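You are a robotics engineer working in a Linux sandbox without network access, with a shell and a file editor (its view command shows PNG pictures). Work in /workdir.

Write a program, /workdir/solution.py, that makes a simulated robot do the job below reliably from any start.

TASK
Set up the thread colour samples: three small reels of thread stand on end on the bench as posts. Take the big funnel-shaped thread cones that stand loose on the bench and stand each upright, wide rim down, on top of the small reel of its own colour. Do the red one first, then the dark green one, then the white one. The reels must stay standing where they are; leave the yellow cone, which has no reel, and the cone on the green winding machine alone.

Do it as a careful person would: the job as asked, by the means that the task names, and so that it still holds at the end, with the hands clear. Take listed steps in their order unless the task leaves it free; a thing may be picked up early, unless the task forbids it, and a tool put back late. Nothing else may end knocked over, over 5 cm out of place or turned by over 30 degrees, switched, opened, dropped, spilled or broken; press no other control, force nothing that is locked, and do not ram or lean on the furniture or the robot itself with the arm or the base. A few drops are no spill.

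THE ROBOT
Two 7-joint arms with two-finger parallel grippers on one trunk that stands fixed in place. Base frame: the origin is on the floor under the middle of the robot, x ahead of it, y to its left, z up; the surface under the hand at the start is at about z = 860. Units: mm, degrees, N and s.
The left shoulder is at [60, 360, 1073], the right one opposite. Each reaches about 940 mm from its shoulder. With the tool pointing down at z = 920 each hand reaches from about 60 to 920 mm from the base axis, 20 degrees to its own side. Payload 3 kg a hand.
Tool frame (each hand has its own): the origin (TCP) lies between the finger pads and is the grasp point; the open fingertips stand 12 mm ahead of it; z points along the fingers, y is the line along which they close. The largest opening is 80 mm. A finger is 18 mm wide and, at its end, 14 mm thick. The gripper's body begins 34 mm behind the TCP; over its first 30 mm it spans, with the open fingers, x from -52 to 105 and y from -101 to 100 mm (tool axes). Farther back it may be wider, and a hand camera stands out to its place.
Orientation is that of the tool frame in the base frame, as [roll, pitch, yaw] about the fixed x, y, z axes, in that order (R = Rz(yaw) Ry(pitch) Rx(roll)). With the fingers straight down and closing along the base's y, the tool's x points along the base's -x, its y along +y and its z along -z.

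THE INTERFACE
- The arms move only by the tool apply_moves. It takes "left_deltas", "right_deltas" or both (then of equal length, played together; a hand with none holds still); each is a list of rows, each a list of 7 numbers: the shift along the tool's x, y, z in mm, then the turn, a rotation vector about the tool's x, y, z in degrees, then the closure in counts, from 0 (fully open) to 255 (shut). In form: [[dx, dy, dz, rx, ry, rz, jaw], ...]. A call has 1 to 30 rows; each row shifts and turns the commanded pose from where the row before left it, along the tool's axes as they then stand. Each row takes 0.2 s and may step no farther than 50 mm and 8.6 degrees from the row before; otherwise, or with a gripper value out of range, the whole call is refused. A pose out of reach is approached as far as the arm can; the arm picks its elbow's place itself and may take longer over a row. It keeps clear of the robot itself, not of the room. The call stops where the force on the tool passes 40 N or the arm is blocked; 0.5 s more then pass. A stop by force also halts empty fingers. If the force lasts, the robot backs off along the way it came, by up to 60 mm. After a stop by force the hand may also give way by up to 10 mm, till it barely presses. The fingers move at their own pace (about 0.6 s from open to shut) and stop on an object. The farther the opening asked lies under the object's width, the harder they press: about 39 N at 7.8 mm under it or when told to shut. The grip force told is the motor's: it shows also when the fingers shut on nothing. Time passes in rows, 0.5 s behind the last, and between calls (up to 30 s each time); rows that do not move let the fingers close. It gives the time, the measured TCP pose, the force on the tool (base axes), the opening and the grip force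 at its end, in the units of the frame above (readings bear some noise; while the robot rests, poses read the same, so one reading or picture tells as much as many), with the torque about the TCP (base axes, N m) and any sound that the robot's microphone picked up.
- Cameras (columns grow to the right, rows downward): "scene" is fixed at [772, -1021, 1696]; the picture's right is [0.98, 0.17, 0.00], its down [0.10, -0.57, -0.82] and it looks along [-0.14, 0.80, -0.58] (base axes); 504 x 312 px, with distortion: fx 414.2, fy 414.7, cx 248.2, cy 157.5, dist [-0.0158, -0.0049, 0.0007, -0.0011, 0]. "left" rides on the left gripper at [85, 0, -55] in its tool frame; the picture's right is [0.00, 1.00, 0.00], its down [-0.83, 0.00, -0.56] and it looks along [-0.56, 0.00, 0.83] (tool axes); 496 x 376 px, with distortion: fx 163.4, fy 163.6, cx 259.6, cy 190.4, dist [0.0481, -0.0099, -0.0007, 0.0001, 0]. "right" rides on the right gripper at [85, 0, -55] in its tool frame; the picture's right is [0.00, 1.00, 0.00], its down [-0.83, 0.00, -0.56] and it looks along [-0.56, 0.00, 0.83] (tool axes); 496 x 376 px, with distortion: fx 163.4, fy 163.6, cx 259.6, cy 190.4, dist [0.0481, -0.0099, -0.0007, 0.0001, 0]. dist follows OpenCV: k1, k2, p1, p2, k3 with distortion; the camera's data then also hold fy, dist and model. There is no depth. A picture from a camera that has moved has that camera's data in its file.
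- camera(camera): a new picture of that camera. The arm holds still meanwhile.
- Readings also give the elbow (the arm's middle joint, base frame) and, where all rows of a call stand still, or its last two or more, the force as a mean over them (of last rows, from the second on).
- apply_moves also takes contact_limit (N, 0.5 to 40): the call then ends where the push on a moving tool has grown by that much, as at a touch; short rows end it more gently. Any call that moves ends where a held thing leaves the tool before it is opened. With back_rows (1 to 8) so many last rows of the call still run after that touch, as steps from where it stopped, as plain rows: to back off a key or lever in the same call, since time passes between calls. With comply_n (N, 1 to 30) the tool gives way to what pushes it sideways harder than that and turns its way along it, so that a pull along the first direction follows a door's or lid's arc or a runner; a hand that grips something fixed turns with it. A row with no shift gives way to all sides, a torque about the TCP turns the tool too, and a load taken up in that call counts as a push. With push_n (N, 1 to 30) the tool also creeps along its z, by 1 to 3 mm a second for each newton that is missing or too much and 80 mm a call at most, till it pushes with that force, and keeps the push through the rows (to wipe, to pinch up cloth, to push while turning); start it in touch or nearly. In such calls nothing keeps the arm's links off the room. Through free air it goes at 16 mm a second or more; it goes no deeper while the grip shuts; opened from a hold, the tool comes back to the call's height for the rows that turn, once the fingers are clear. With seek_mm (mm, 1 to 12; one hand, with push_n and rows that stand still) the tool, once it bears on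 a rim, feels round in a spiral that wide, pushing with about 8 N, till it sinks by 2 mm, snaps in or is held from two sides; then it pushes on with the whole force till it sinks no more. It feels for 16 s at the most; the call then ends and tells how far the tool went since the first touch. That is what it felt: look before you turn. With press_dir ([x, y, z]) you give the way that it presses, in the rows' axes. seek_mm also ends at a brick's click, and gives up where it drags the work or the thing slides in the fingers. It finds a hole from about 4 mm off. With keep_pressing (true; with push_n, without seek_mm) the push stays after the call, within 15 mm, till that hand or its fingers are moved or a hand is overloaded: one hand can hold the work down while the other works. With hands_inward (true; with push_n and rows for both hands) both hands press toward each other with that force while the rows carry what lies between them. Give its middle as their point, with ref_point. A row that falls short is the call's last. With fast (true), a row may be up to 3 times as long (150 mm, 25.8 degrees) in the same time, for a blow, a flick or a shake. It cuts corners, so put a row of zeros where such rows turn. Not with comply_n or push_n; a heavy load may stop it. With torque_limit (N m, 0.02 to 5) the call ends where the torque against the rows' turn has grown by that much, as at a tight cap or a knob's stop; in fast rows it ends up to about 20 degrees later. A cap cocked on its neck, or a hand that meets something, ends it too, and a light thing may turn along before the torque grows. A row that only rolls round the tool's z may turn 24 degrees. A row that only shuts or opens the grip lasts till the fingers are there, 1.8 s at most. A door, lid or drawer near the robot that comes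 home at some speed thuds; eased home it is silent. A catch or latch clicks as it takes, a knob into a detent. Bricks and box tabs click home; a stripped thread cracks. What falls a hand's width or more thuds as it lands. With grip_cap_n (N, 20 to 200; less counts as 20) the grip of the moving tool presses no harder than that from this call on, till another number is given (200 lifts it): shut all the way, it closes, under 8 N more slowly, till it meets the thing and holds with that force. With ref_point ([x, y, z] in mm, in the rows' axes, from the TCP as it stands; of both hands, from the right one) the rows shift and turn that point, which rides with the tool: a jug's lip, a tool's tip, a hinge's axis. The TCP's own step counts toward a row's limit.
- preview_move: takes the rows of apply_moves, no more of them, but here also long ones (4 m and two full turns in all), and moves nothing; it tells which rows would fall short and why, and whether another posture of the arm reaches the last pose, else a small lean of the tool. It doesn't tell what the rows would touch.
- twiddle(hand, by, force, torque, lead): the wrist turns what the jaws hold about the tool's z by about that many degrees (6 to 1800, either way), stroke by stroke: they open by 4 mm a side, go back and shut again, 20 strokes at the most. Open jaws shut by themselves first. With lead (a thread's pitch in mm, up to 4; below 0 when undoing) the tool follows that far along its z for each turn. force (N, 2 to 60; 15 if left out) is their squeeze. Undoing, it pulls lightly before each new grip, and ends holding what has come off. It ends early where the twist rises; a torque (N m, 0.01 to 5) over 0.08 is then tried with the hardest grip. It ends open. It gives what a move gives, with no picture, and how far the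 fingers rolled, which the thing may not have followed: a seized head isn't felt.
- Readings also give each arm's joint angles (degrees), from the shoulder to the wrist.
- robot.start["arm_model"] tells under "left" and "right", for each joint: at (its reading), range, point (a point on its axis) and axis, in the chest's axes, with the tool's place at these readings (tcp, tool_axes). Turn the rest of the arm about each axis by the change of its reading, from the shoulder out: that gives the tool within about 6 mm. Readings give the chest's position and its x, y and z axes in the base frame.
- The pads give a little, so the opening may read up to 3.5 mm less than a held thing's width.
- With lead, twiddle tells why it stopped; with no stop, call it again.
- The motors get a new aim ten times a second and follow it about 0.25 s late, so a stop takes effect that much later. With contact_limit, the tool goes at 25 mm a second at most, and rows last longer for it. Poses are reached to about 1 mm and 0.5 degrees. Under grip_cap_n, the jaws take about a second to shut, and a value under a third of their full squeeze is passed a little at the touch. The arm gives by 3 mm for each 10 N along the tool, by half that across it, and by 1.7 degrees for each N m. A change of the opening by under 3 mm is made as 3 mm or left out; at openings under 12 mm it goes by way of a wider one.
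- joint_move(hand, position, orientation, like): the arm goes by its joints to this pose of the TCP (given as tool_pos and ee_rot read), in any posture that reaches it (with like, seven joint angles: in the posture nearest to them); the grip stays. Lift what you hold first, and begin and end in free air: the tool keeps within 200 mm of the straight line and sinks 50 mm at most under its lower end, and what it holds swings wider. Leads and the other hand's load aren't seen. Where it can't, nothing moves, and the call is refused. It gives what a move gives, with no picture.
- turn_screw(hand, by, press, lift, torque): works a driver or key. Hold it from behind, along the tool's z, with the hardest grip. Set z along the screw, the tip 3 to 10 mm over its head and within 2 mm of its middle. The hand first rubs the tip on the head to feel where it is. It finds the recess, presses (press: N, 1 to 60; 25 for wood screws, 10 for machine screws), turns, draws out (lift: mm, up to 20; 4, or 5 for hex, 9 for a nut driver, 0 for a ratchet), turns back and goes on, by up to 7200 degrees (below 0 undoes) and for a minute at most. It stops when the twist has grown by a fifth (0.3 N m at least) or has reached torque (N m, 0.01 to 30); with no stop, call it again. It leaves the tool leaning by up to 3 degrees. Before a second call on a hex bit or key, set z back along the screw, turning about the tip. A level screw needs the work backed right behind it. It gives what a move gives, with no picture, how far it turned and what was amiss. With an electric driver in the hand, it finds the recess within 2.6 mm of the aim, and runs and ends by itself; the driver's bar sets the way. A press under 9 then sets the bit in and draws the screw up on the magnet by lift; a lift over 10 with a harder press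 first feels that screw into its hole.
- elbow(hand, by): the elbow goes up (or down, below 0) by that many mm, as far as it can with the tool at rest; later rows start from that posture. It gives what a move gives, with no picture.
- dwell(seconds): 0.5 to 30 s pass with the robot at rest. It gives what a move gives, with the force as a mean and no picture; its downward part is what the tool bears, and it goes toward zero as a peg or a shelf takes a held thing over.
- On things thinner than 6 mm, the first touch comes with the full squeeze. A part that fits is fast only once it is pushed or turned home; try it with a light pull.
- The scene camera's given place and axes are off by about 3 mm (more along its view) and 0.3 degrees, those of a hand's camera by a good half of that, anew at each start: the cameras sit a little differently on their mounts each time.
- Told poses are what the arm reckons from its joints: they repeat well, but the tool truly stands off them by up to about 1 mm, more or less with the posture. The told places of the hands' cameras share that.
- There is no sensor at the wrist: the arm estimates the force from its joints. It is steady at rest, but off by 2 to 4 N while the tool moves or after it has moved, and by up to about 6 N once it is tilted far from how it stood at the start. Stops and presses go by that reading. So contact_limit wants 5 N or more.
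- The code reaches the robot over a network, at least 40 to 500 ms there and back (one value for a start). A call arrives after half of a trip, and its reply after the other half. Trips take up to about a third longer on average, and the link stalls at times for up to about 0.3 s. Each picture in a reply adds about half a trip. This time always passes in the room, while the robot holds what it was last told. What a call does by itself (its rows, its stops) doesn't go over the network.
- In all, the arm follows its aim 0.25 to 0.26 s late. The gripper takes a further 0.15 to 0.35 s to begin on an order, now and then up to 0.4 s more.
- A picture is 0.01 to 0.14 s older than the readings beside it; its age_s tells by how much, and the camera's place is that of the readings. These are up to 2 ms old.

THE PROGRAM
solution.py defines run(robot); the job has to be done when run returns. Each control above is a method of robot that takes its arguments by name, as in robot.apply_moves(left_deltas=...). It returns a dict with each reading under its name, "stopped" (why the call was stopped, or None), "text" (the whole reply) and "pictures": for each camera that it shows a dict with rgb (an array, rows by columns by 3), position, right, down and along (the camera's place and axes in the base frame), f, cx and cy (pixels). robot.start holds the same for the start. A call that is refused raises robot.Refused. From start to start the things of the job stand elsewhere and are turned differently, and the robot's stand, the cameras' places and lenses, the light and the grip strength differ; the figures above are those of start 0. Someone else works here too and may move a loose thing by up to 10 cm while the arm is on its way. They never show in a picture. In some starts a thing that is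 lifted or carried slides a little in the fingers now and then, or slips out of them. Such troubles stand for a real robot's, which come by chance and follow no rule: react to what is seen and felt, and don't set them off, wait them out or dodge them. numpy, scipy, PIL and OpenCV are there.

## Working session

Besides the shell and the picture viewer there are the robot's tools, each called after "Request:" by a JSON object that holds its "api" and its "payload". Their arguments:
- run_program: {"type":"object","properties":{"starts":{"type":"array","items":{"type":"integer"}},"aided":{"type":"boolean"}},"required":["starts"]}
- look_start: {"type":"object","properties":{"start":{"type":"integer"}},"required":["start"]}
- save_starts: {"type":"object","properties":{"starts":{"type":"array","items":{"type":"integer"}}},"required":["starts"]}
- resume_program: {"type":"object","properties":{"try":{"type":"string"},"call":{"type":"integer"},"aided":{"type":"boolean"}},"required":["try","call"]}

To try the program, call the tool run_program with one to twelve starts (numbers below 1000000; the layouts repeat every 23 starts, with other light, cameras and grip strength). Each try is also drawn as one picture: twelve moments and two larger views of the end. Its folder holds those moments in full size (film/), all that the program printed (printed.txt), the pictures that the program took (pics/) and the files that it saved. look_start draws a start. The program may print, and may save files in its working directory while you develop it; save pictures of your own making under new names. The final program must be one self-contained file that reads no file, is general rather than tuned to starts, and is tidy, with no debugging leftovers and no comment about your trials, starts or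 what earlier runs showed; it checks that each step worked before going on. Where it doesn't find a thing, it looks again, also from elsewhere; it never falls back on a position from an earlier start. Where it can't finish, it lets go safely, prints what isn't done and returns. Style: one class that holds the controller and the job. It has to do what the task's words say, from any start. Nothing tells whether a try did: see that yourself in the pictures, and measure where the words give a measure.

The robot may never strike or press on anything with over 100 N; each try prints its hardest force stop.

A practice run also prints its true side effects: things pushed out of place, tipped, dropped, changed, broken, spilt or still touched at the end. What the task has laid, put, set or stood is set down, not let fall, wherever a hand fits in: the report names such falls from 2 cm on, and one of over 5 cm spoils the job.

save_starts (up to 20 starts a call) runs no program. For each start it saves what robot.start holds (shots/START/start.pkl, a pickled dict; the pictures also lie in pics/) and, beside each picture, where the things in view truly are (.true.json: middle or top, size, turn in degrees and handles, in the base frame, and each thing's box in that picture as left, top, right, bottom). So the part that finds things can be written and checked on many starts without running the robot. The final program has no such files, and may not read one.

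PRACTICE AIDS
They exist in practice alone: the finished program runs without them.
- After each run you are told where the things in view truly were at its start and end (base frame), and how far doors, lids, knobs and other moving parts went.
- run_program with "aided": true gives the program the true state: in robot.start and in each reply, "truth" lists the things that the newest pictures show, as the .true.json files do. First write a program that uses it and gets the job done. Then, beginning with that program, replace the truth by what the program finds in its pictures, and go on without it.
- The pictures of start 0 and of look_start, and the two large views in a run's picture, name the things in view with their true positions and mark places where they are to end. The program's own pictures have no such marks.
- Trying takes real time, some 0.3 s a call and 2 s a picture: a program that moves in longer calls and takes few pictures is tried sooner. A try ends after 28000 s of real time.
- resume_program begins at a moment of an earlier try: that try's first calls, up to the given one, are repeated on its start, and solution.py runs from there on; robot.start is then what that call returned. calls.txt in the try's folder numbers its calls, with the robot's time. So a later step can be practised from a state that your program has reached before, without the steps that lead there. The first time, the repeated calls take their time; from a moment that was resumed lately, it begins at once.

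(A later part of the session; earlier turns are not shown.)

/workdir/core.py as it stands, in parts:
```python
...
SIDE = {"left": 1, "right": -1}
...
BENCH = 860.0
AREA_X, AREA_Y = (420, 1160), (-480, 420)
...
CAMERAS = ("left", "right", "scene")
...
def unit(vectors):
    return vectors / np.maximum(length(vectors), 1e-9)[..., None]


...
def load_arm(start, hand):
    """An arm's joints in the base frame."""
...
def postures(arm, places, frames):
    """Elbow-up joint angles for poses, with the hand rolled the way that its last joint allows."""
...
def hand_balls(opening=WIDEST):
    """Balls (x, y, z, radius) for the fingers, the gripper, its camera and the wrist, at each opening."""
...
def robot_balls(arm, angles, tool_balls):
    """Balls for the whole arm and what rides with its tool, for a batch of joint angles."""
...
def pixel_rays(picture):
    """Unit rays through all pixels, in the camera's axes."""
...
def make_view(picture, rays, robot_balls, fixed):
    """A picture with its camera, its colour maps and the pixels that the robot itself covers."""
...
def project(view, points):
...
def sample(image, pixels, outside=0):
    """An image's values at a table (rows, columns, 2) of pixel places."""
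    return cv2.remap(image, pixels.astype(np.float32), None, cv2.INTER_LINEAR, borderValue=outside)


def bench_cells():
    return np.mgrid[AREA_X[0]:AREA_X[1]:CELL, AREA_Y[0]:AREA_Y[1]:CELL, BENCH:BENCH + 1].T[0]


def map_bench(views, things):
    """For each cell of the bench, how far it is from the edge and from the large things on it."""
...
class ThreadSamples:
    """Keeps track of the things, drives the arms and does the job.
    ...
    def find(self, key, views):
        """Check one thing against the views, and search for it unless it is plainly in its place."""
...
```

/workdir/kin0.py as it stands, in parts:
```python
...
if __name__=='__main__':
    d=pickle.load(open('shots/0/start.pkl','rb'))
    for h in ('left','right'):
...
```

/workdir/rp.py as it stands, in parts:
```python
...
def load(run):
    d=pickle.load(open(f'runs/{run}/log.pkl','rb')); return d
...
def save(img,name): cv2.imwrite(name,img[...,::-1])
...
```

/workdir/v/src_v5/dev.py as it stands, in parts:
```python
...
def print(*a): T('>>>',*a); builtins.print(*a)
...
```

Request:
{"api": "run_program", "payload": {"starts": [1024,1025,1026,1027,1028,1029,1030,1031,1032,1033,1034,1035]}}

```text
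start 1024: the program ran to its end; ended at 124 s after 80 calls; force stops 0; side effects: none; picture: runs/018_start1024/film.png
truly, at the start (base frame, mm): thread cone middle [598.0, 42.0, 917.0], turned -53.0 degrees; reel of thread middle [878.0, 158.0, 890.0], turned 10.0 degrees; thread cone middle [557.0, -126.0, 917.0], turned 43.0 degrees; reel of thread middle [760.0, 1.0, 890.0], turned 36.0 degrees; thread cone middle [584.0, 141.0, 917.0], turned 166.0 degrees; reel of thread middle [827.0, -31.0, 890.0], turned -15.0 degrees; bare screen middle [750.0, -400.0, 871.0], turned -90.0 degrees; coated screen middle [750.0, 370.0, 871.0], turned -90.0 degrees
truly, at the end (base frame, mm): thread cone middle [882.0, 159.0, 977.0], turned -71.0 degrees; reel of thread middle [878.0, 158.0, 890.0], turned 10.0 degrees; thread cone middle [764.0, 1.0, 977.0], turned 40.0 degrees; reel of thread middle [760.0, 1.0, 890.0], turned 36.0 degrees; thread cone middle [834.0, -33.0, 977.0], turned 125.0 degrees; reel of thread middle [827.0, -31.0, 890.0], turned -14.0 degrees; coated screen middle [750.0, 370.0, 871.0], turned -90.0 degrees; bare screen middle [750.0, -400.0, 871.0], turned -90.0 degrees
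truly, parts that move: exposure unit power switch slides from 0 (shut) to 16 (open) mm: -0 at the start, -0 to -0 on the way, -0 at the end
All three cones stand on their reels.

start 1025: the program ran to its end; ended at 125 s after 72 calls; force stops 0; side effects: none; picture: runs/018_start1025/film.png
truly, at the start (base frame, mm): thread cone middle [595.0, -57.0, 917.0], turned -16.0 degrees; reel of thread middle [695.0, 116.0, 890.0], turned -18.0 degrees; thread cone middle [663.0, -168.0, 917.0], turned -4.0 degrees; reel of thread middle [720.0, -73.0, 890.0], turned 106.0 degrees; thread cone middle [536.0, 105.0, 917.0], turned -174.0 degrees; reel of thread middle [795.0, -132.0, 890.0], turned -125.0 degrees; coated screen middle [750.0, 370.0, 871.0], turned -90.0 degrees; bare screen middle [750.0, -400.0, 871.0], turned -90.0 degrees
truly, at the end (base frame, mm): thread cone middle [695.0, 115.0, 977.0], turned -10.0 degrees; reel of thread middle [695.0, 116.0, 890.0], turned -18.0 degrees; thread cone middle [721.0, -72.0, 977.0], turned -2.0 degrees; reel of thread middle [720.0, -73.0, 890.0], turned 106.0 degrees; thread cone middle [795.0, -130.0, 977.0], turned 156.0 degrees; reel of thread middle [795.0, -132.0, 890.0], turned -125.0 degrees; coated screen middle [750.0, 370.0, 871.0], turned -90.0 degrees; bare screen middle [752.0, -413.0, 871.0], turned -91.0 degrees
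All three cones stand on their reels.

start 1026: the program ran to its end; ended at 121 s after 88 calls; force stops 0; side effects: none; picture: runs/018_start1026/film.png
truly, at the start (base frame, mm): thread cone middle [589.0, -151.0, 917.0], turned 106.0 degrees; reel of thread middle [791.0, 155.0, 890.0], turned -21.0 degrees; thread cone middle [696.0, -176.0, 917.0], turned 96.0 degrees; reel of thread middle [583.0, 60.0, 890.0], turned -12.0 degrees; thread cone middle [707.0, 136.0, 917.0], turned 22.0 degrees; reel of thread middle [897.0, 32.0, 890.0], turned -59.0 degrees; coated screen middle [750.0, 370.0, 871.0], turned -90.0 degrees; bare screen middle [750.0, -400.0, 871.0], turned -90.0 degrees
truly, at the end (base frame, mm): thread cone middle [793.0, 152.0, 977.0], turned 114.0 degrees; reel of thread middle [791.0, 155.0, 890.0], turned -21.0 degrees; thread cone middle [582.0, 58.0, 977.0], turned 90.0 degrees; reel of thread middle [583.0, 60.0, 890.0], turned -12.0 degrees; thread cone middle [900.0, 30.0, 977.0], turned 43.0 degrees; reel of thread middle [897.0, 32.0, 890.0], turned -59.0 degrees; coated screen middle [750.0, 370.0, 871.0], turned -90.0 degrees; bare screen middle [750.0, -400.0, 871.0], turned -90.0 degrees; thread cone middle [960.0, 118.0, 917.0], turned 180.0 degrees
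The red cone: the cone slid too far in the fingers.
All three cones stand on their reels.

start 1027: the program ran to its end; ended at 105 s after 71 calls; force stops 0; side effects: none; picture: runs/018_start1027/film.png
truly, at the start (base frame, mm): thread cone middle [783.0, -130.0, 917.0], turned -106.0 degrees; reel of thread middle [785.0, 62.0, 890.0], turned 65.0 degrees; thread cone middle [666.0, -191.0, 917.0], turned 166.0 degrees; reel of thread middle [698.0, 29.0, 890.0], turned 64.0 degrees; thread cone middle [658.0, 108.0, 917.0], turned -77.0 degrees; reel of thread middle [897.0, -165.0, 890.0], turned -142.0 degrees; coated screen middle [800.0, 320.0, 871.0], turned -90.0 degrees; bare screen middle [800.0, -450.0, 871.0], turned -90.0 degrees
truly, at the end (base frame, mm): thread cone middle [784.0, 60.0, 977.0], turned -76.0 degrees; reel of thread middle [785.0, 62.0, 890.0], turned 65.0 degrees; thread cone middle [699.0, 28.0, 977.0], turned -173.0 degrees; reel of thread middle [698.0, 29.0, 890.0], turned 64.0 degrees; thread cone middle [899.0, -166.0, 977.0], turned -48.0 degrees; reel of thread middle [897.0, -165.0, 890.0], turned -142.0 degrees; coated screen middle [800.0, 320.0, 871.0], turned -90.0 degrees
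All three cones stand on their reels.

start 1028: the program ran to its end; ended at 145 s after 87 calls; force stops 0; side effects: none; picture: runs/018_start1028/film.png
truly, at the start (base frame, mm): thread cone middle [821.0, 116.0, 917.0], turned -141.0 degrees; reel of thread middle [885.0, 14.0, 890.0], turned -139.0 degrees; thread cone middle [610.0, -141.0, 917.0], turned -3.0 degrees; reel of thread middle [626.0, -42.0, 890.0], turned 143.0 degrees; thread cone middle [678.0, 159.0, 917.0], turned 135.0 degrees; reel of thread middle [693.0, -98.0, 890.0], turned 96.0 degrees; coated screen middle [800.0, 420.0, 871.0], turned -90.0 degrees
truly, at the end (base frame, mm): thread cone middle [886.0, 14.0, 977.0], turned 180.0 degrees; reel of thread middle [885.0, 14.0, 890.0], turned -139.0 degrees; thread cone middle [626.0, -40.0, 977.0], turned -7.0 degrees; reel of thread middle [626.0, -42.0, 890.0], turned 143.0 degrees; thread cone middle [695.0, -97.0, 977.0], turned 177.0 degrees; reel of thread middle [693.0, -98.0, 890.0], turned 96.0 degrees; bare screen middle [800.0, -350.0, 871.0], turned -90.0 degrees; coated screen middle [800.0, 420.0, 871.0], turned -90.0 degrees
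The white cone: the cone slid too far in the fingers.
All three cones stand on their reels.

start 1029: the program ran to its end; ended at 114 s after 83 calls; force stops 0; side effects: none; picture: runs/018_start1029/film.png
truly, at the start (base frame, mm): thread cone middle [779.0, 107.0, 917.0], turned 134.0 degrees; reel of thread middle [879.0, 42.0, 890.0], turned 1.0 degrees; thread cone middle [625.0, -159.0, 917.0], turned -119.0 degrees; reel of thread middle [846.0, -143.0, 890.0], turned -30.0 degrees; thread cone middle [629.0, 73.0, 917.0], turned 58.0 degrees; reel of thread middle [897.0, -220.0, 890.0], turned -117.0 degrees; bare screen middle [750.0, -450.0, 871.0], turned -90.0 degrees; coated screen middle [750.0, 320.0, 871.0], turned -90.0 degrees
truly, at the end (base frame, mm): thread cone middle [878.0, 45.0, 977.0], turned 132.0 degrees; reel of thread middle [879.0, 42.0, 890.0], turned 1.0 degrees; thread cone middle [846.0, -143.0, 977.0], turned -126.0 degrees; reel of thread middle [846.0, -143.0, 890.0], turned -30.0 degrees; thread cone middle [896.0, -215.0, 977.0], turned 82.0 degrees; reel of thread middle [897.0, -220.0, 890.0], turned -117.0 degrees; coated screen middle [750.0, 320.0, 871.0], turned -90.0 degrees; bare screen middle [750.0, -450.0, 871.0], turned -90.0 degrees
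truly, parts that move: exposure unit power switch slides from 0 (shut) to 16 (open) mm: -0 at the start, -0 to -0 on the way, -0 at the end
The green cone: the cone slipped out of the fingers.
All three cones stand on their reels.

start 1030: the program ran to its end; ended at 127 s after 89 calls; force stops 0; side effects: none; picture: runs/018_start1030/film.png
truly, at the start (base frame, mm): thread cone middle [911.0, 56.0, 917.0], turned -175.0 degrees; reel of thread middle [955.0, 144.0, 890.0], turned -8.0 degrees; thread cone middle [678.0, -155.0, 917.0], turned 32.0 degrees; reel of thread middle [905.0, -49.0, 890.0], turned -108.0 degrees; thread cone middle [795.0, 150.0, 917.0], turned -39.0 degrees; reel of thread middle [817.0, -92.0, 890.0], turned 105.0 degrees; bare screen middle [800.0, -400.0, 871.0], turned -90.0 degrees
truly, at the end (base frame, mm): thread cone middle [956.0, 146.0, 977.0], turned 164.0 degrees; reel of thread middle [955.0, 144.0, 890.0], turned -8.0 degrees; thread cone middle [907.0, -47.0, 977.0], turned 19.0 degrees; reel of thread middle [905.0, -49.0, 890.0], turned -108.0 degrees; thread cone middle [819.0, -90.0, 977.0], turned -43.0 degrees; reel of thread middle [817.0, -92.0, 890.0], turned 105.0 degrees; coated screen middle [800.0, 370.0, 871.0], turned -90.0 degrees; bare screen middle [800.0, -400.0, 871.0], turned -90.0 degrees
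The white cone: the cone slid too far in the fingers.
All three cones stand on their reels.

start 1031: the program ran to its end; ended at 115 s after 78 calls; force stops 0; side effects: none; picture: runs/018_start1031/film.png
truly, at the start (base frame, mm): thread cone middle [766.0, 67.0, 917.0], turned 13.0 degrees; reel of thread middle [861.0, 125.0, 890.0], turned 58.0 degrees; thread cone middle [664.0, -172.0, 917.0], turned -134.0 degrees; reel of thread middle [856.0, -25.0, 890.0], turned 66.0 degrees; thread cone middle [607.0, 43.0, 917.0], turned 46.0 degrees; reel of thread middle [821.0, -152.0, 890.0], turned -149.0 degrees; bare screen middle [800.0, -400.0, 871.0], turned -90.0 degrees
truly, at the end (base frame, mm): thread cone middle [864.0, 125.0, 977.0], turned 13.0 degrees; reel of thread middle [861.0, 125.0, 890.0], turned 58.0 degrees; thread cone middle [856.0, -24.0, 977.0], turned -129.0 degrees; reel of thread middle [856.0, -25.0, 890.0], turned 67.0 degrees; thread cone middle [822.0, -149.0, 977.0], turned 45.0 degrees; reel of thread middle [821.0, -152.0, 890.0], turned -149.0 degrees; coated screen middle [800.0, 370.0, 871.0], turned -90.0 degrees; bare screen middle [800.0, -400.0, 871.0], turned -90.0 degrees
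truly, parts that move: exposure unit power switch slides from 0 (shut) to 16 (open) mm: -0 at the start, -0 to -0 on the way, -0 at the end
The red cone: no clear grasp takes the red cone where it belongs.
All three cones stand on their reels.

start 1032: the program ran to its end; ended at 117 s after 86 calls; force stops 0; side effects: none; picture: runs/018_start1032/film.png
truly, at the start (base frame, mm): thread cone middle [648.0, -65.0, 917.0], turned 50.0 degrees; reel of thread middle [747.0, 126.0, 890.0], turned -49.0 degrees; thread cone middle [595.0, -167.0, 917.0], turned 15.0 degrees; reel of thread middle [869.0, -79.0, 890.0], turned 96.0 degrees; thread cone middle [626.0, 157.0, 917.0], turned 156.0 degrees; reel of thread middle [924.0, -166.0, 890.0], turned 5.0 degrees; bare screen middle [750.0, -400.0, 871.0], turned -90.0 degrees; coated screen middle [750.0, 370.0, 871.0], turned -90.0 degrees
truly, at the end (base frame, mm): thread cone middle [748.0, 126.0, 977.0], turned 59.0 degrees; reel of thread middle [747.0, 126.0, 890.0], turned -49.0 degrees; thread cone middle [868.0, -81.0, 977.0], turned 15.0 degrees; reel of thread middle [869.0, -79.0, 890.0], turned 96.0 degrees; thread cone middle [927.0, -164.0, 977.0], turned -153.0 degrees; reel of thread middle [924.0, -166.0, 890.0], turned 5.0 degrees; coated screen middle [750.0, 370.0, 871.0], turned -90.0 degrees; bare screen middle [750.0, -400.0, 871.0], turned -90.0 degrees
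truly, parts that move: exposure unit power switch slides from 0 (shut) to 16 (open) mm: -0 at the start, -0 to -0 on the way, -0 at the end
The white cone: the cone slid too far in the fingers.
All three cones stand on their reels.

start 1033: the program ran to its end; ended at 130 s after 71 calls; force stops 0; side effects: none; picture: runs/018_start1033/film.png
truly, at the start (base frame, mm): thread cone middle [726.0, -55.0, 917.0], turned -2.0 degrees; reel of thread middle [530.0, 88.0, 890.0], turned -161.0 degrees; thread cone middle [540.0, -140.0, 917.0], turned -112.0 degrees; reel of thread middle [627.0, -121.0, 890.0], turned 67.0 degrees; thread cone middle [615.0, 19.0, 917.0], turned 131.0 degrees; reel of thread middle [863.0, -238.0, 890.0], turned 96.0 degrees; thread cone middle [849.0, 0.0, 917.0], turned 180.0 degrees; coated screen middle [750.0, 320.0, 871.0], turned -90.0 degrees; bare screen middle [750.0, -450.0, 871.0], turned -90.0 degrees
truly, at the end (base frame, mm): thread cone middle [531.0, 87.0, 977.0], turned 23.0 degrees; reel of thread middle [530.0, 88.0, 890.0], turned -161.0 degrees; thread cone middle [626.0, -122.0, 977.0], turned -114.0 degrees; reel of thread middle [627.0, -121.0, 890.0], turned 67.0 degrees; thread cone middle [863.0, -237.0, 977.0], turned 93.0 degrees; reel of thread middle [863.0, -238.0, 890.0], turned 96.0 degrees; coated screen middle [750.0, 320.0, 871.0], turned -90.0 degrees; thread cone middle [849.0, 0.0, 917.0], turned 180.0 degrees; bare screen middle [750.0, -450.0, 871.0], turned -90.0 degrees
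truly, parts that move: exposure unit power switch slides from 0 (shut) to 16 (open) mm: -0 at the start, -0 to -0 on the way, -0 at the end
All three cones stand on their reels.

start 1034: the program ran to its end; ended at 98 s after 69 calls; force stops 0; side effects: none; picture: runs/018_start1034/film.png
truly, at the start (base frame, mm): thread cone middle [586.0, 115.0, 917.0], turned -60.0 degrees; reel of thread middle [888.0, 133.0, 890.0], turned -144.0 degrees; thread cone middle [535.0, -149.0, 917.0], turned 109.0 degrees; reel of thread middle [855.0, 15.0, 890.0], turned -51.0 degrees; thread cone middle [771.0, 87.0, 917.0], turned -81.0 degrees; reel of thread middle [805.0, -115.0, 890.0], turned -158.0 degrees
truly, at the end (base frame, mm): thread cone middle [889.0, 134.0, 977.0], turned -57.0 degrees; reel of thread middle [888.0, 133.0, 890.0], turned -144.0 degrees; thread cone middle [857.0, 16.0, 977.0], turned 111.0 degrees; reel of thread middle [855.0, 15.0, 890.0], turned -51.0 degrees; thread cone middle [808.0, -112.0, 977.0], turned -81.0 degrees; reel of thread middle [805.0, -115.0, 890.0], turned -158.0 degrees; bare screen middle [750.0, -350.0, 871.0], turned -90.0 degrees; coated screen middle [750.0, 420.0, 871.0], turned -90.0 degrees
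All three cones stand on their reels.

start 1035: the program ran to its end; ended at 93 s after 69 calls; force stops 0; side effects: none; picture: runs/018_start1035/film.png
truly, at the start (base frame, mm): thread cone middle [674.0, 51.0, 917.0], turned -128.0 degrees; reel of thread middle [855.0, -7.0, 890.0], turned 132.0 degrees; thread cone middle [562.0, -148.0, 917.0], turned 1.0 degrees; reel of thread middle [842.0, -106.0, 890.0], turned 20.0 degrees; thread cone middle [541.0, 91.0, 917.0], turned 81.0 degrees; reel of thread middle [872.0, -235.0, 890.0], turned -166.0 degrees; bare screen middle [750.0, -450.0, 871.0], turned -90.0 degrees; coated screen middle [750.0, 320.0, 871.0], turned -90.0 degrees
truly, at the end (base frame, mm): thread cone middle [854.0, -9.0, 977.0], turned -126.0 degrees; reel of thread middle [855.0, -7.0, 890.0], turned 132.0 degrees; thread cone middle [840.0, -106.0, 977.0], turned 8.0 degrees; reel of thread middle [842.0, -106.0, 890.0], turned 20.0 degrees; thread cone middle [872.0, -234.0, 977.0], turned 76.0 degrees; reel of thread middle [872.0, -235.0, 890.0], turned -166.0 degrees; coated screen middle [750.0, 320.0, 871.0], turned -90.0 degrees; bare screen middle [750.0, -450.0, 871.0], turned -90.0 degrees
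truly, parts that move: exposure unit power switch slides from 0 (shut) to 16 (open) mm: -0 at the start, -0 to -0 on the way, -0 at the end
All three cones stand on their reels.
```

View /workdir/runs/018_start1025/film.png

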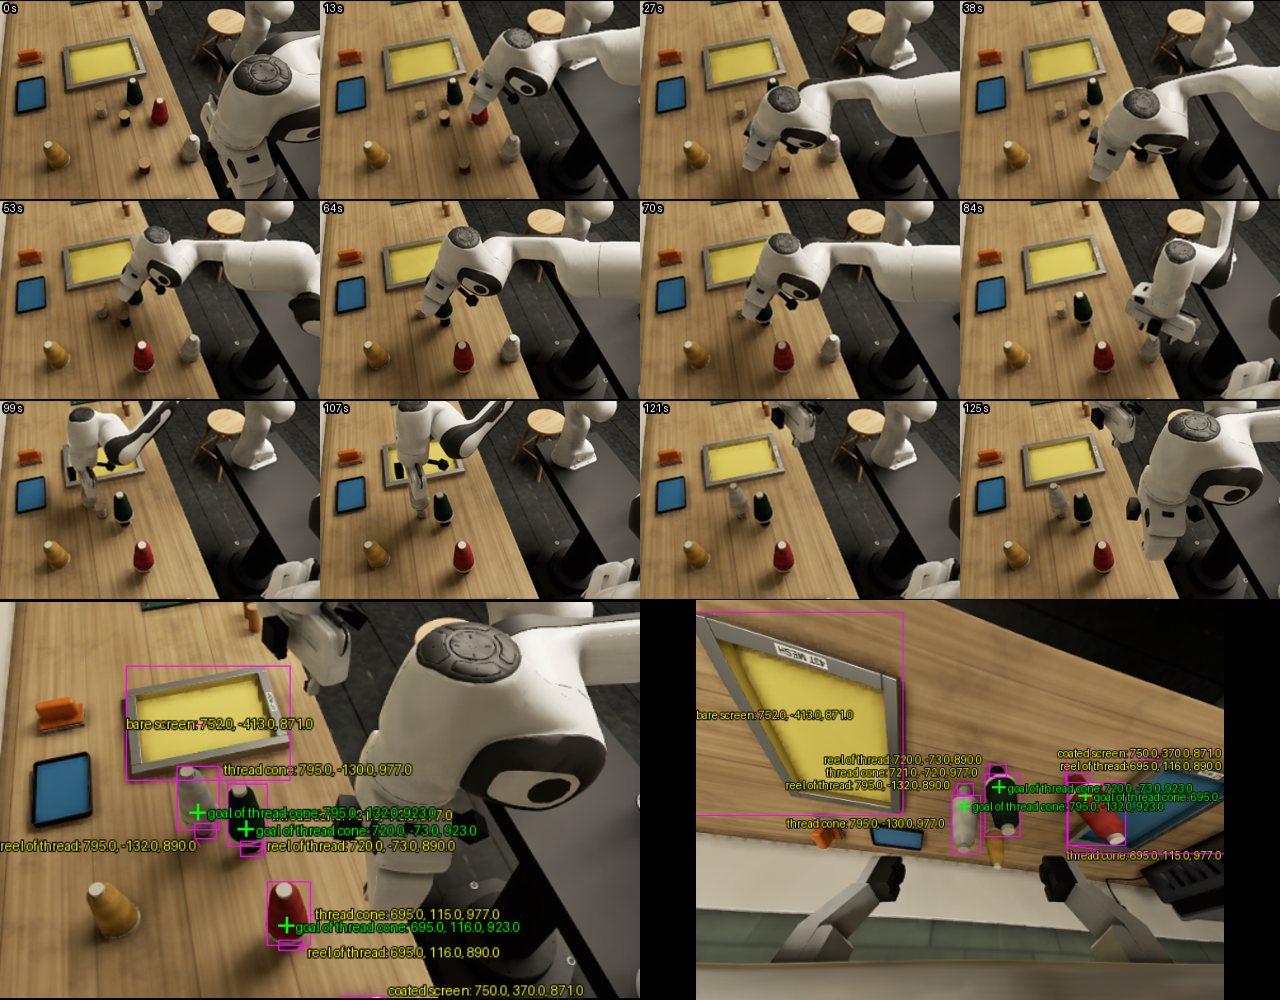

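```bash
cd /workdir; ls runs/018_start1025 runs/018_start1025/film runs/018_start1025/pics | head -120; cut -c1-220 runs/018_start1025/calls.txt
```

```text
runs/018_start1025:
calls.txt
film
film.png
pics
printed.txt
solution.py

runs/018_start1025/film:
00_0s.png
01_13s.png
02_27s.png
03_38s.png
04_53s.png
05_64s.png
06_70s.png
07_84s.png
08_99s.png
09_107s.png
10_121s.png
11_125s.png

runs/018_start1025/pics:
000_left.json
000_left.png
000_right.json
000_right.png
000_scene.json
000_scene.png
003_left.json
003_left.png
004_right.json
004_right.png
005_scene.json
005_scene.png
009_left.json
009_left.png
012_left.json
012_left.png
021_left.json
021_left.png
022_scene.json
022_scene.png
027_left.json
027_left.png
030_left.json
030_left.png
033_left.json
033_left.png
036_left.json
036_left.png
045_left.json
045_left.png
046_scene.json
046_scene.png
051_left.json
051_left.png
054_left.json
054_left.png
058_right.json
058_right.png
062_right.json
062_right.png
072_right.json
072_right.png
073_scene.json
073_scene.png
078_right.json
078_right.png
081_right.json
081_right.png
085_left.json
085_left.png
086_right.json
086_right.png
087_scene.json
087_scene.png
1 1.7 s apply_moves
2 3.5 s apply_moves
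3 4.0 s camera
4 4.6 s camera
5 5.2 s camera
6 9.5 s apply_moves
7 12.8 s apply_moves
8 13.2 s camera
9 14.6 s apply_moves
10 17.4 s apply_moves
11 17.8 s camera
12 19.1 s apply_moves
13 21.4 s apply_moves
14 22.8 s apply_moves
15 27.4 s apply_moves
16 28.9 s apply_moves
17 30.8 s apply_moves
18 31.1 s camera
19 31.8 s camera
20 33.5 s apply_moves
21 36.5 s apply_moves
22 38.0 s apply_moves
23 38.4 s camera
24 40.1 s apply_moves
25 42.0 s apply_moves
26 42.3 s camera
27 46.4 s apply_moves
28 46.7 s camera
29 48.3 s apply_moves
30 51.0 s apply_moves
31 51.3 s camera
32 52.7 s apply_moves
33 54.8 s apply_moves
34 56.1 s apply_moves
35 59.6 s apply_moves
36 61.1 s apply_moves
37 62.8 s apply_moves
38 63.2 s camera
39 63.8 s camera
40 65.3 s apply_moves
41 68.0 s apply_moves
42 69.8 s apply_moves
43 70.2 s camera
44 71.9 s apply_moves
45 73.7 s apply_moves
46 74.1 s camera
47 78.8 s apply_moves
48 83.5 s apply_moves
49 83.9 s camera
50 85.2 s apply_moves
51 88.1 s apply_moves
52 88.5 s camera
53 90.9 s apply_moves
54 92.2 s apply_moves
55 99.1 s apply_moves
56 102.9 s apply_moves
57 104.3 s apply_moves
58 106.0 s apply_moves
59 106.3 s camera
60 106.9 s camera
61 109.1 s apply_moves
62 111.5 s apply_moves
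63 113.3 s apply_moves
64 113.6 s camera
65 115.5 s apply_moves
66 117.4 s apply_moves
67 117.8 s camera
68 120.6 s apply_moves
69 123.2 s apply_moves
70 123.6 s camera
71 124.1 s camera
72 124.6 s camera
```

```bash
cd /workdir; python3 - <<'E'
from PIL import Image, ImageDraw
import glob
fs=sorted(glob.glob('runs/018_start1025/film/*.png'))
print(Image.open(fs[0]).size)
ims=[Image.open(f).convert('RGB') for f in fs]
w,h=ims[0].size
box=(int(w*.15),int(h*.1),int(w*.62),int(h*.72))
cw,ch=box[2]-box[0],box[3]-box[1]
s=420/cw
out=Image.new('RGB',(420*4,int(ch*s)*3))
for i,(f,im) in enumerate(zip(fs,ims)):
    c=im.crop(box).resize((420,int(ch*s)),Image.LANCZOS)
    d=ImageDraw.Draw(c); d.text((3,3),f.split('/')[-1],fill='white')
    out.paste(c,(420*(i%4),int(ch*s)*(i//4)))
out.save('chk_1025.png')
E
```

```text
(640, 400)
```

View /workdir/chk_1025.png

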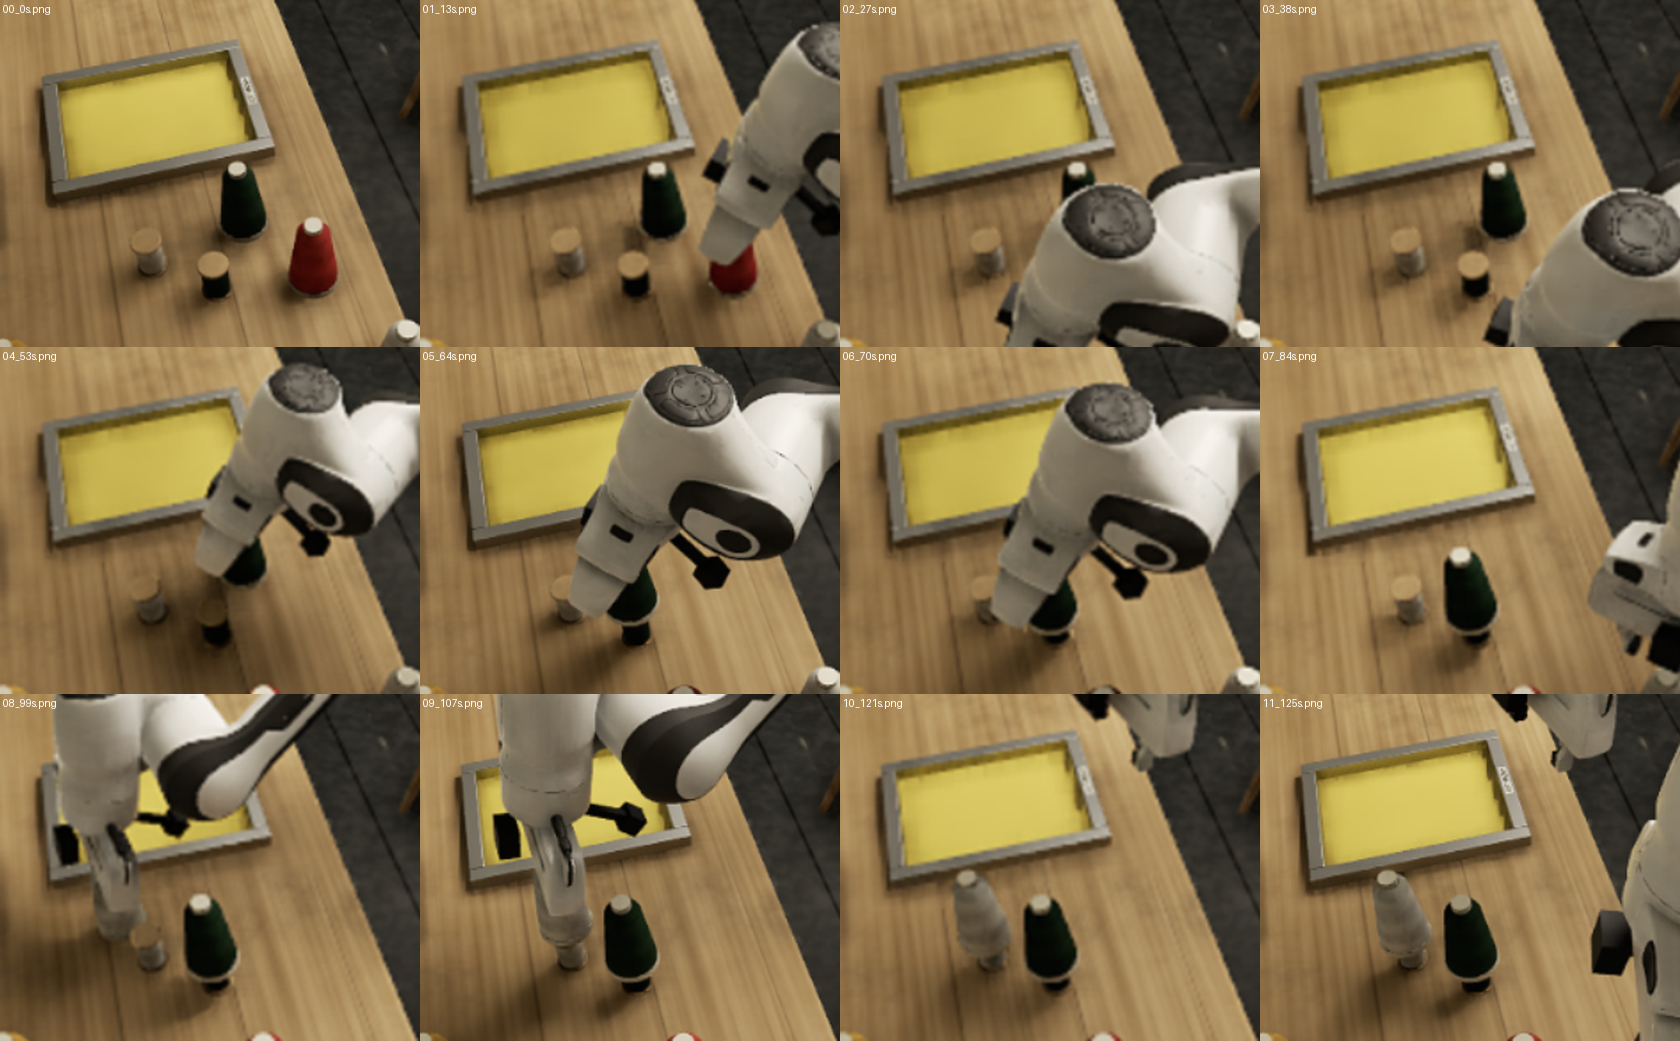

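```bash
cd /workdir; cat src/dev.py; ls; cat runs/018_start1025/pics/003_left.json; sed -n 1,200p sim.py | head -150
```

```text
# ---- development harness
import pickle, time, traceback, builtins
from itertools import combinations
np.set_printoptions(precision=1, suppress=True, linewidth=220)
RATED={}; TRACE=[]
def T(*a): TRACE.append(' '.join(str(x) for x in a))
def print(*a): T('>>>',*a); builtins.print(*a)
_refit=refit
def refit(body,views,view_masks):
    b=_refit(body,views,view_masks); k=body.kind,body.colour
    if k not in RATED: RATED[k]=f"{b.rating:.2f}/{b.support:.1f}"
    return b
_fit=fit
FITS=[]
def fit(*a):
    b=_fit(*a); FITS.append(b); return b
def label(truth,last):
    tr=[t for t in truth if t['name'] in('thread cone','reel of thread')]
    names=[t['name'][0] for t in tr]; cur={}
    if names[:6]==['t','r']*3:
        for i,c in enumerate(ORDER): cur['cone',c]=tr[2*i]; cur['reel',c]=tr[2*i+1]
        if len(tr)>6: cur['cone','yellow']=tr[6]
    elif last:
        keys=[(k,c) for c in ORDER for k in('cone','reel')]+[('cone','yellow')]; best=None
        for sub in combinations(keys,len(tr)):
            if all(k[0][0]==('c' if n=='t' else 'r') for k,n in zip(sub,names)):
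                cost=sum(min(300,np.linalg.norm(np.subtract(t['centre'],last[k]['centre']))) if k in last else 150 for k,t in zip(sub,tr))
                if best is None or cost<best[0]: best=cost,sub
        if best: cur=dict(zip(best[1],tr))
    return cur
class Dev(ThreadSamples):
    def __init__(self, robot):
        super().__init__(robot); self.log=[]; self.truth=None; self.t0=time.process_time(); self.last={}
        self.pics=[]; job=self
        class R:
            Refused=robot.Refused; start=robot.start
            def apply_moves(s,**k): return robot.apply_moves(**k)
            def joint_move(s,**k):
                T('JOINT_MOVE',k); r=robot.joint_move(**k); T('   ->',r[k['hand']+'_joint angles'],r['stopped']); return r
            def camera(s,camera):
                r=robot.camera(camera=camera); job.pics.append((camera,r['pictures'][camera])); job.truth=r.get('truth')
                if job.truth: job.last.update(label(job.truth,job.last))
                return r
        self.robot=R()
    def play(self, hand, rows, **limits):
        try: return super().play(hand, rows, **limits)
        finally:
            r=self.readings
            T(f"  {r['clock']:6.1f} {hand[0]} rows {len(rows):2d} {r[hand+'_tool_pos']} {r[hand+'_ee_rot']} q{np.round(r[hand+'_joint angles']).astype(int).tolist()} w{r[hand+'_gripper_width']} F{r[hand+'_force']} {(r['stopped'] or '')[:75]}")
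            if r['stopped'] and not limits: builtins.print('STOP',r['clock'],r['stopped'][:80])
    def choose_step(self, colour):
        t=time.process_time(); r=super().choose_step(colour); cone=r.cone
        s=f"P {self.readings['clock']:.0f}s {cone.colour[0]} {'' if upright(cone) else 'LYING '}{r.hand[0]} {GRASPS[r.index[1]][:1 if r.index[1]<PLAIN_GRASPS else 4].astype(int)}"+('' if r.stop is None else f" via {r.stop.base[:2].round()} {'up' if upright(r.stop) else 'lying'}")
        T('PLAN',s,r.heading,time.process_time()-t)
        if r.stop or not upright(cone): builtins.print(s)
        return r
    def update(self,cameras):
        self.pics=[]; t=time.process_time()
        V=lambda b: b and vars(b).copy()
        before=dict(things={k:V(v) for k,v in self.things.items()},missing=set(self.missing),carrier=self.carrier,load=V(self.load),grasped=V(self.grasped),readings={k:v for k,v in self.readings.items() if k not in('pictures','arm_model')})
        old=dict(self.things); RATED.clear(); oldload=self.load; FITS.clear()
        super().update(cameras)
        self.log.append(dict(before,pics=self.pics,truth=self.truth))
        out=[]
        for k in self.KEYS:
            held=self.carrier and k==('cone',self.load.colour)
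            b=self.carried() if held else self.things.get(k)
            if b is None: continue
            s=f"{k[0][0]}{k[1][0]}"
            if not held and b is old.get(k):
                if k in RATED and not RATED[k].endswith('/0.0'): out.append(f"{s}~{RATED[k]}")
                continue
            if k in self.last:
                tr=self.last[k]; e=middle(b)-tr['centre']
                s+=f"({e[0]:.0f},{e[1]:.0f},{e[2]:.0f})"
                if held or tr['tilt']: s+=f"t{np.degrees(np.arccos(min(1,b.axis[2]))):.0f}/{tr['tilt']}"
            else:
                s+=f"[{b.base[0]:.0f},{b.base[1]:.0f},{b.base[2]:.0f}]"
                if held or not upright(b): s+=f"t{np.degrees(np.arccos(min(1,b.axis[2]))):.0f}"
            s+=f" HELD{'' if self.load is not oldload else '(kept)'} {FITS[0].rating:.2f}/{FITS[0].support:.1f}" if held and FITS else f" {RATED.get(k,'')}"
            out.append(s)
        T(f"LOOK{len(self.log)-1} {'/'.join(c[0] for c in cameras)} {time.process_time()-t:.1f}s",' '.join(out),'MISSING '+str(sorted(self.missing)) if self.missing else '')
JOB=Dev
def run(robot):
    job=JOB(robot)
    try: job.run()
    except Exception: print(traceback.format_exc())
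    print('cpu',round(time.process_time()-job.t0,1),'clock',job.readings['clock'])
    open('trace.txt','w').write('\n'.join(TRACE)+'\n')
    pickle.dump(dict(start={k:v for k,v in robot.start.items()},log=job.log),open('log.pkl','wb'))
__pycache__
an0.py
an1.py
an2.py
an3.py
an4.py
an5.py
an6.py
bare.py
cal.py
chk_1025.png
core.py
dg.py
ed.py
ev0.py
ev1.py
ev2.py
fallen.pkl
fe0.py
fz.py
fz2.py
fz3.py
gen.py
kin0.py
mc
mc.py
mcr.sh
mk.sh
mkset.py
mont.py
mv.py
pics
r1.txt
r2.txt
reg.py
res.pkl
rp.py
runs
set1.pkl
sh2.py
shots
sim.py
sl.py
solution.py
src
start0
t1.py
t2.py
top.py
v
{"position": [509.6, 189.7, 1209.9], "right": [0.2547, 0.967, 0.0034], "down": [0.6909, -0.1845, 0.699], "along": [0.6767, -0.1757, -0.7151], "f": 163.4, "cx": 259.6, "cy": 190.4, "fy": 163.6, "dist": [0.0481, -0.0099, -0.0007, 0.0001, 0], "model": "radial", "age_s": 0.112}"""kinematic fake robot: truth instead of vision"""
import pickle, json, sys, time, traceback, copy
import numpy as np
from core import *
import core, warnings; warnings.simplefilter("ignore")
np.set_printoptions(precision=1, suppress=True, linewidth=220)
YELLOW={}
def layout(n):
    start=pickle.load(open(f'shots/{n}/start.pkl','rb'))
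    tr=json.load(open(f'shots/{n}/pics/000_scene.true.json'))
    tr=tr['things'] if isinstance(tr,dict) and 'things' in tr else tr
    tr=[t for t in tr if t['name'] in('thread cone','reel of thread')]
    keys=[(k,c) for c in ORDER for k in('cone','reel')]+[('cone','yellow')]
    things={k:thing(*k,[*t['centre'][:2],BENCH]) for k,t in zip(keys,tr)}
    if ('cone','yellow') not in things: things['cone','yellow']=thing('cone','yellow',{0:[1088,2],1:[961,-31],2:[1012,12],3:[855,50],4:[961,36]}.get(n,[1060,20])+[BENCH])
    tr=json.load(open(f'shots/{n}/pics/000_scene.true.json')); tr=tr['things'] if isinstance(tr,dict) else tr
    c=[np.array(t['centre'][:2])+[0,770*(t['name'][0]=='b')] for t in tr if 'screen' in t['name']] or [np.array([800 if n==7 else 750,{3:370,7:420,10:320}.get(n,370)])]
    start['screens']=[c[0],c[0]-[0,770]]
    return start,things
class Sim:
    class Refused(Exception): pass
    def __init__(s,start,things,verbose=False):
        s.start=start; s.things=things; s.arms={h:load_arm(start,h) for h in SIDE}
        s.q={h:np.array([start[f'{h}_joint angles']],float) for h in SIDE}
        s.w=dict.fromkeys(SIDE,80.); s.held=None; s.clock=0; s.minfree=(999,None); s.notes=[]; s.verbose=verbose; s.jm=0
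        s.screens=start['screens']; s.edge=s.screens[0][0]-260; s.high=0; s.swing=0; s.colour=None; s.slip=None; s.jaw=dict.fromkeys(SIDE,0)
    def pose(s,h):
        p,f,_,_=forward(s.arms[h],s.q[h]); return p[0],f[0]
    def read(s,stopped=None):
        r=dict(stopped=stopped,clock=s.clock)
        for h in SIDE:
            p,f=s.pose(h); r[f'{h}_tool_pos']=p.tolist(); r[f'{h}_ee_rot']=Rotation.from_matrix(f).as_euler('xyz',degrees=True).tolist()
            r[f'{h}_joint angles']=s.q[h][0].tolist(); r[f'{h}_gripper_width']=s.w[h]
        return r
    def joint_move(s,hand,position,orientation,like):
        s.q[hand]=np.array([like]); s.clock+=3; s.jm+=1; return s.read()
    def lowest(s,c):
        sin=np.sqrt(max(0,1-c.axis[2]**2))
        return min(c.base[2]+h*c.axis[2]-r*sin for h,r in((0,33),(114,17)))
    def apply_moves(s,left_deltas=None,right_deltas=None,contact_limit=None,grip_cap_n=None):
        h='left' if left_deltas else 'right'; rows=left_deltas or right_deltas; arm=s.arms[h]
        assert 1<=len(rows)<=30
        p,f=s.pose(h); s.clock+=0.7
        for row in rows:
            row=np.array(row,float); s.clock+=0.2
            assert length(row[:3])<=50 and length(row[3:6])<=8.6,row
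            p=p+f@row[:3]; f=f@turn(np.radians(row[3:6]))
            old=s.q[h]
            s.q[h]=np.clip(follow(arm,s.q[h],p[None],f[None],5),arm.low,arm.high)
            pp,ff=s.pose(h)
            if length(pp-p)>5: s.notes.append(f'short {length(pp-p):.0f} q{s.q[h][0].round()}')
            was,s.jaw[h]=s.jaw[h],row[6]
            if row[6]>250 and was<250:
                s.clock+=1; s.w[h]=0
                for k,c in s.things.items():
                    hh=(pp-c.base)@c.axis
                    if k[0]=='cone' and length(pp-c.base-hh*c.axis)<10 and 0<hh<114:
                        s.w[h]=69.5-0.285*hh; s.held=(h,k,(c.base-pp)@ff,c.axis@ff); s.pending=0 if upright(c) else s.swing
            if row[6]<250 and row[6]!=was:
                s.w[h]=80*(1-row[6]/255); s.clock+=1
                if s.held and s.held[0]==h:
                    c=s.things[s.held[1]]; s.held=None
                    if upright(c): c.axis=UP.copy(); c.base[2]=BENCH+60*(c.base[2]>890)
                    else: c.base,c.axis=resting(middle(c),heading_of(c.axis),LYING)
            tool=hand_balls(s.w[h]); skip=None
            if s.held and s.held[0]==h:
                _,k,b,a=s.held; skip=k
                c=thing(*k,pp+ff@b,ff@a); reel=s.things.get(('reel',k[1]))
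                floor=BENCH+60*(length((c.base-reel.base)[:2])<40 and c.axis[2]>0.95)
                if s.lowest(c)<floor-0.5 and s.lowest(c)<s.lowest(s.things[k])-0.05:
                    s.q[h]=old
                    if not contact_limit: s.notes.append('BUMP')
                    return s.read('contact')
                while s.pending and s.lowest(c)>BENCH+3:
                    R=turn([0,np.radians(1),0]); R=R if (ff@R@b)[2]<(ff@b)[2] else R.T
                    b,a=R@b,R@a; s.held=(h,k,b,a); s.pending-=1; c=thing(*k,pp+ff@b,ff@a)
                if s.slip and s.slip(s,k,c):
                    s.held=None; s.w[h]=0; s.slip=None
                    return s.read('the held thing left the tool')
                if s.lowest(c)>BENCH+30 and length((c.base-reel.base)[:2])>5: s.high+=0.2
                s.things[k]=c
                for kk,o in s.things.items():
                    if kk!=k and kk!=('reel',k[1]):
                        g=gaps(cone_balls(c),o).min()
                        if g<s.minfree[0]: s.minfree=g,('load',kk,round(s.clock))
            balls=robot_balls(arm,s.q[h],tool)[0]
            for kk,o in s.things.items():
                if kk==skip: continue
                g=99 if kk[0]=='cone' and length((middle(o)-pp)[:2])<45 and kk[1]==s.colour else gaps(balls,o).min()
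                if g<s.minfree[0]: s.minfree=g,('arm',kk,round(s.clock),int(gaps(balls,o).argmin()))
            g=(balls[:,2]-balls[:,3]-BENCH).min()
            if g<s.minfree[0]: s.minfree=g,('bench',round(s.clock))
            o='left' if h=='right' else 'right'; ob=robot_balls(s.arms[o],s.q[o],hand_balls(s.w[o]))[0]
            g=(cdist(balls[:,:3],ob[:,:3])-balls[:,3:]-ob[:,3]).min()
            if g<s.minfree[0]: s.minfree=g,('self',round(s.clock))
        if s.verbose: r=s.read(); print(f"  {s.clock:6.1f} {h[0]} rows {len(rows)} {np.array(r[h+'_tool_pos'])} {np.array(r[h+'_ee_rot'])} q{s.q[h][0].round().astype(int).tolist()} w{s.w[h]:.0f}")
        return s.read()
class Blind(ThreadSamples):
    def __init__(s,robot):
        super().__init__(robot); s.plans=[]
        c=bench_cells(); x,y=c[...,0],c[...,1]; taken=x<robot.edge
        for cx,cy in robot.screens: taken|=(abs(x-cx)<=160)&(abs(y-cy)<=125)
        taken|=(abs(x-cx-300)<55)&(abs(y-cy-100)<80)
        s.room=np.maximum(0,CELL*(cv2.distanceTransform(1-taken.astype(np.uint8),cv2.DIST_L2,5)-1))
    def update(s,cameras):
        s.robot.clock+=0.35*len(cameras)
        for k,b in s.robot.things.items():
            if s.carrier and k==('cone',s.load.colour): s.load=s.in_tool(s.carrier,b)
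            else: s.things[k]=moved(b,b.base,b.axis); s.missing.discard(k)
    def choose_step(s,colour):
        t=time.time(); r=super().choose_step(colour); g=GRASPS[r.index[1]]; cone=r.cone; s.robot.colour=cone.colour
        s.plans.append(f"{cone.colour[0]}{'' if upright(cone) else 'L'}:{r.hand[0]}{g[0]:.0f}"+(f"/{g[1]:.0f}/{g[3]:.0f}" if r.index[1]>=PLAIN_GRASPS else '')+('' if r.stop is None else '>v'+('' if upright(r.stop) else 'L')))
        if s.robot.verbose: print('PLAN',s.plans[-1],r.heading,r.stop and r.stop.base,time.time()-t)
        return r
def trial(n,verbose=False,prep=None):
    start,things=layout(n); sim=Sim(start,things,verbose); job=Blind(sim); msgs=[]
    if prep: prep(sim,job)
    core.print=(lambda *a:(msgs.append(a[0]),verbose and print(*a)))
    t=time.time()
    try: job.run()
    except Exception: msgs.append(traceback.format_exc())
    ok=all(length(things['cone',c].base-things['reel',c].base-60*UP)<6 for c in ORDER)
    return ok,f"{n} {'OK' if ok else 'FAIL'} clock {sim.clock:.0f} cpu {time.time()-t:.0f} jm{sim.jm} high {sim.high:.1f} free {sim.minfree[0]:.0f}{sim.minfree[1]} {' '.join(job.plans)} {sorted(set(m for m in msgs if not m.startswith('All')))} {sim.notes[:3]}"
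if __name__=='__main__':
    v='-v' in sys.argv
    for n in [int(a) for a in sys.argv[1:] if a!='-v'] or range(23): print(trial(n,v)[1],flush=True)
```

```bash
cd /workdir; export OMP_NUM_THREADS=1 OPENBLAS_NUM_THREADS=1; python3 - <<'E'
import json
tr=json.load(open('shots/0/pics/000_scene.true.json')); tr=tr['things'] if isinstance(tr,dict) else tr
for t in tr:
    if 'screen' in t['name']: print(t)
E
cat > rm0.py <<'E'
"""rebuild the first look of a run from its pictures"""
import sys,glob,json,pickle,re,os
from PIL import Image
from core import *
import core
START=pickle.load(open('shots/0/start.pkl','rb'))
def pic(path):
    d=json.load(open(path[:-4]+'.json')); d['rgb']=np.array(Image.open(path).convert('RGB')); return d
def first_views(run):
    fs=sorted(glob.glob(run+'/pics/*.png')); fs=[f for f in fs if not os.path.basename(f).startswith('000')][:3]
    pics={f.split('_')[-1][:-4]:pic(f) for f in fs}
    balls=[]
    for hand in SIDE:
        arm=load_arm(START,hand); p=pics[hand]
        cam=np.array([p['right'],p['down'],p['along']])
        T=np.array([[0,1,0],[-.83,0,-.56],[-.56,0,.83]]); T=unit(T)
        frame=Rotation.from_matrix(cam.T@T).as_matrix(); place=np.array(p['position'])-frame@[85,0,-55]
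        balls.append(robot_balls(arm,postures(arm,place[None],frame[None]),hand_balls())[0])
    balls=np.vstack(balls); balls[:,3]+=np.where(balls[:,3]>30,8,1)
    return [make_view(pics[n],pixel_rays(pics[n]),balls,n not in SIDE) for n in CAMERAS]
def first_things(views):
    job=ThreadSamples.__new__(ThreadSamples); job.things={}; job.missing=set(job.KEYS); job.carrier=None
    for k in job.KEYS: job.find(k,views)
    return job.things
if __name__=='__main__':
    run=sys.argv[1]; views=first_views(run); things=first_things(views)
    room=map_bench(views,things.values()); cells=bench_cells()
    fine=np.mgrid[AREA_X[0]:AREA_X[1]:2, AREA_Y[0]:AREA_Y[1]:2, BENCH:BENCH+1].T[0]
    row1=[sample(v.rgb*~v.covered[...,None],project(v,fine)).astype(np.uint8) for v in views]
    row2=[np.dstack([255*sample(v.maps['wood']*~v.covered,project(v,fine))]*3).astype(np.uint8) for v in views]
    r=cv2.resize(room,row1[0].shape[1::-1],interpolation=cv2.INTER_NEAREST)
    img=np.dstack([np.clip(r*2,0,255)]*3).astype(np.uint8); img[r==0]=(120,0,0)
    cx,cy=map(float,sys.argv[2:4])
    for im in row1+row2+[img]:
        for yy in (cy,cy+770): cv2.rectangle(im,(int((cx-160-AREA_X[0])/2),int((yy-125-AREA_Y[0])/2)),(int((cx+160-AREA_X[0])/2),int((yy+125-AREA_Y[0])/2)),(0,255,255),1)
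    Image.fromarray(np.vstack([np.hstack(row1+[img]),np.hstack(row2+[0*img])])).save('chk_map.png')
E
python3 rm0.py runs/018_start1025 750 -400
```

```text
{'name': 'coated screen', 'centre': [750.0, 320.0, 871.0], 'size': [250.0, 320.0, 22.0], 'yaw': -90.0, 'tilt': 0, 'foot_top_z': [860.0, 882.0], 'box': [256, 113, 347, 160]}
{'name': 'bare screen', 'centre': [750.0, -450.0, 871.0], 'size': [250.0, 320.0, 22.0], 'yaw': -90.0, 'tilt': 0, 'foot_top_z': [860.0, 882.0], 'box': [205, 257, 352, 319]}
```

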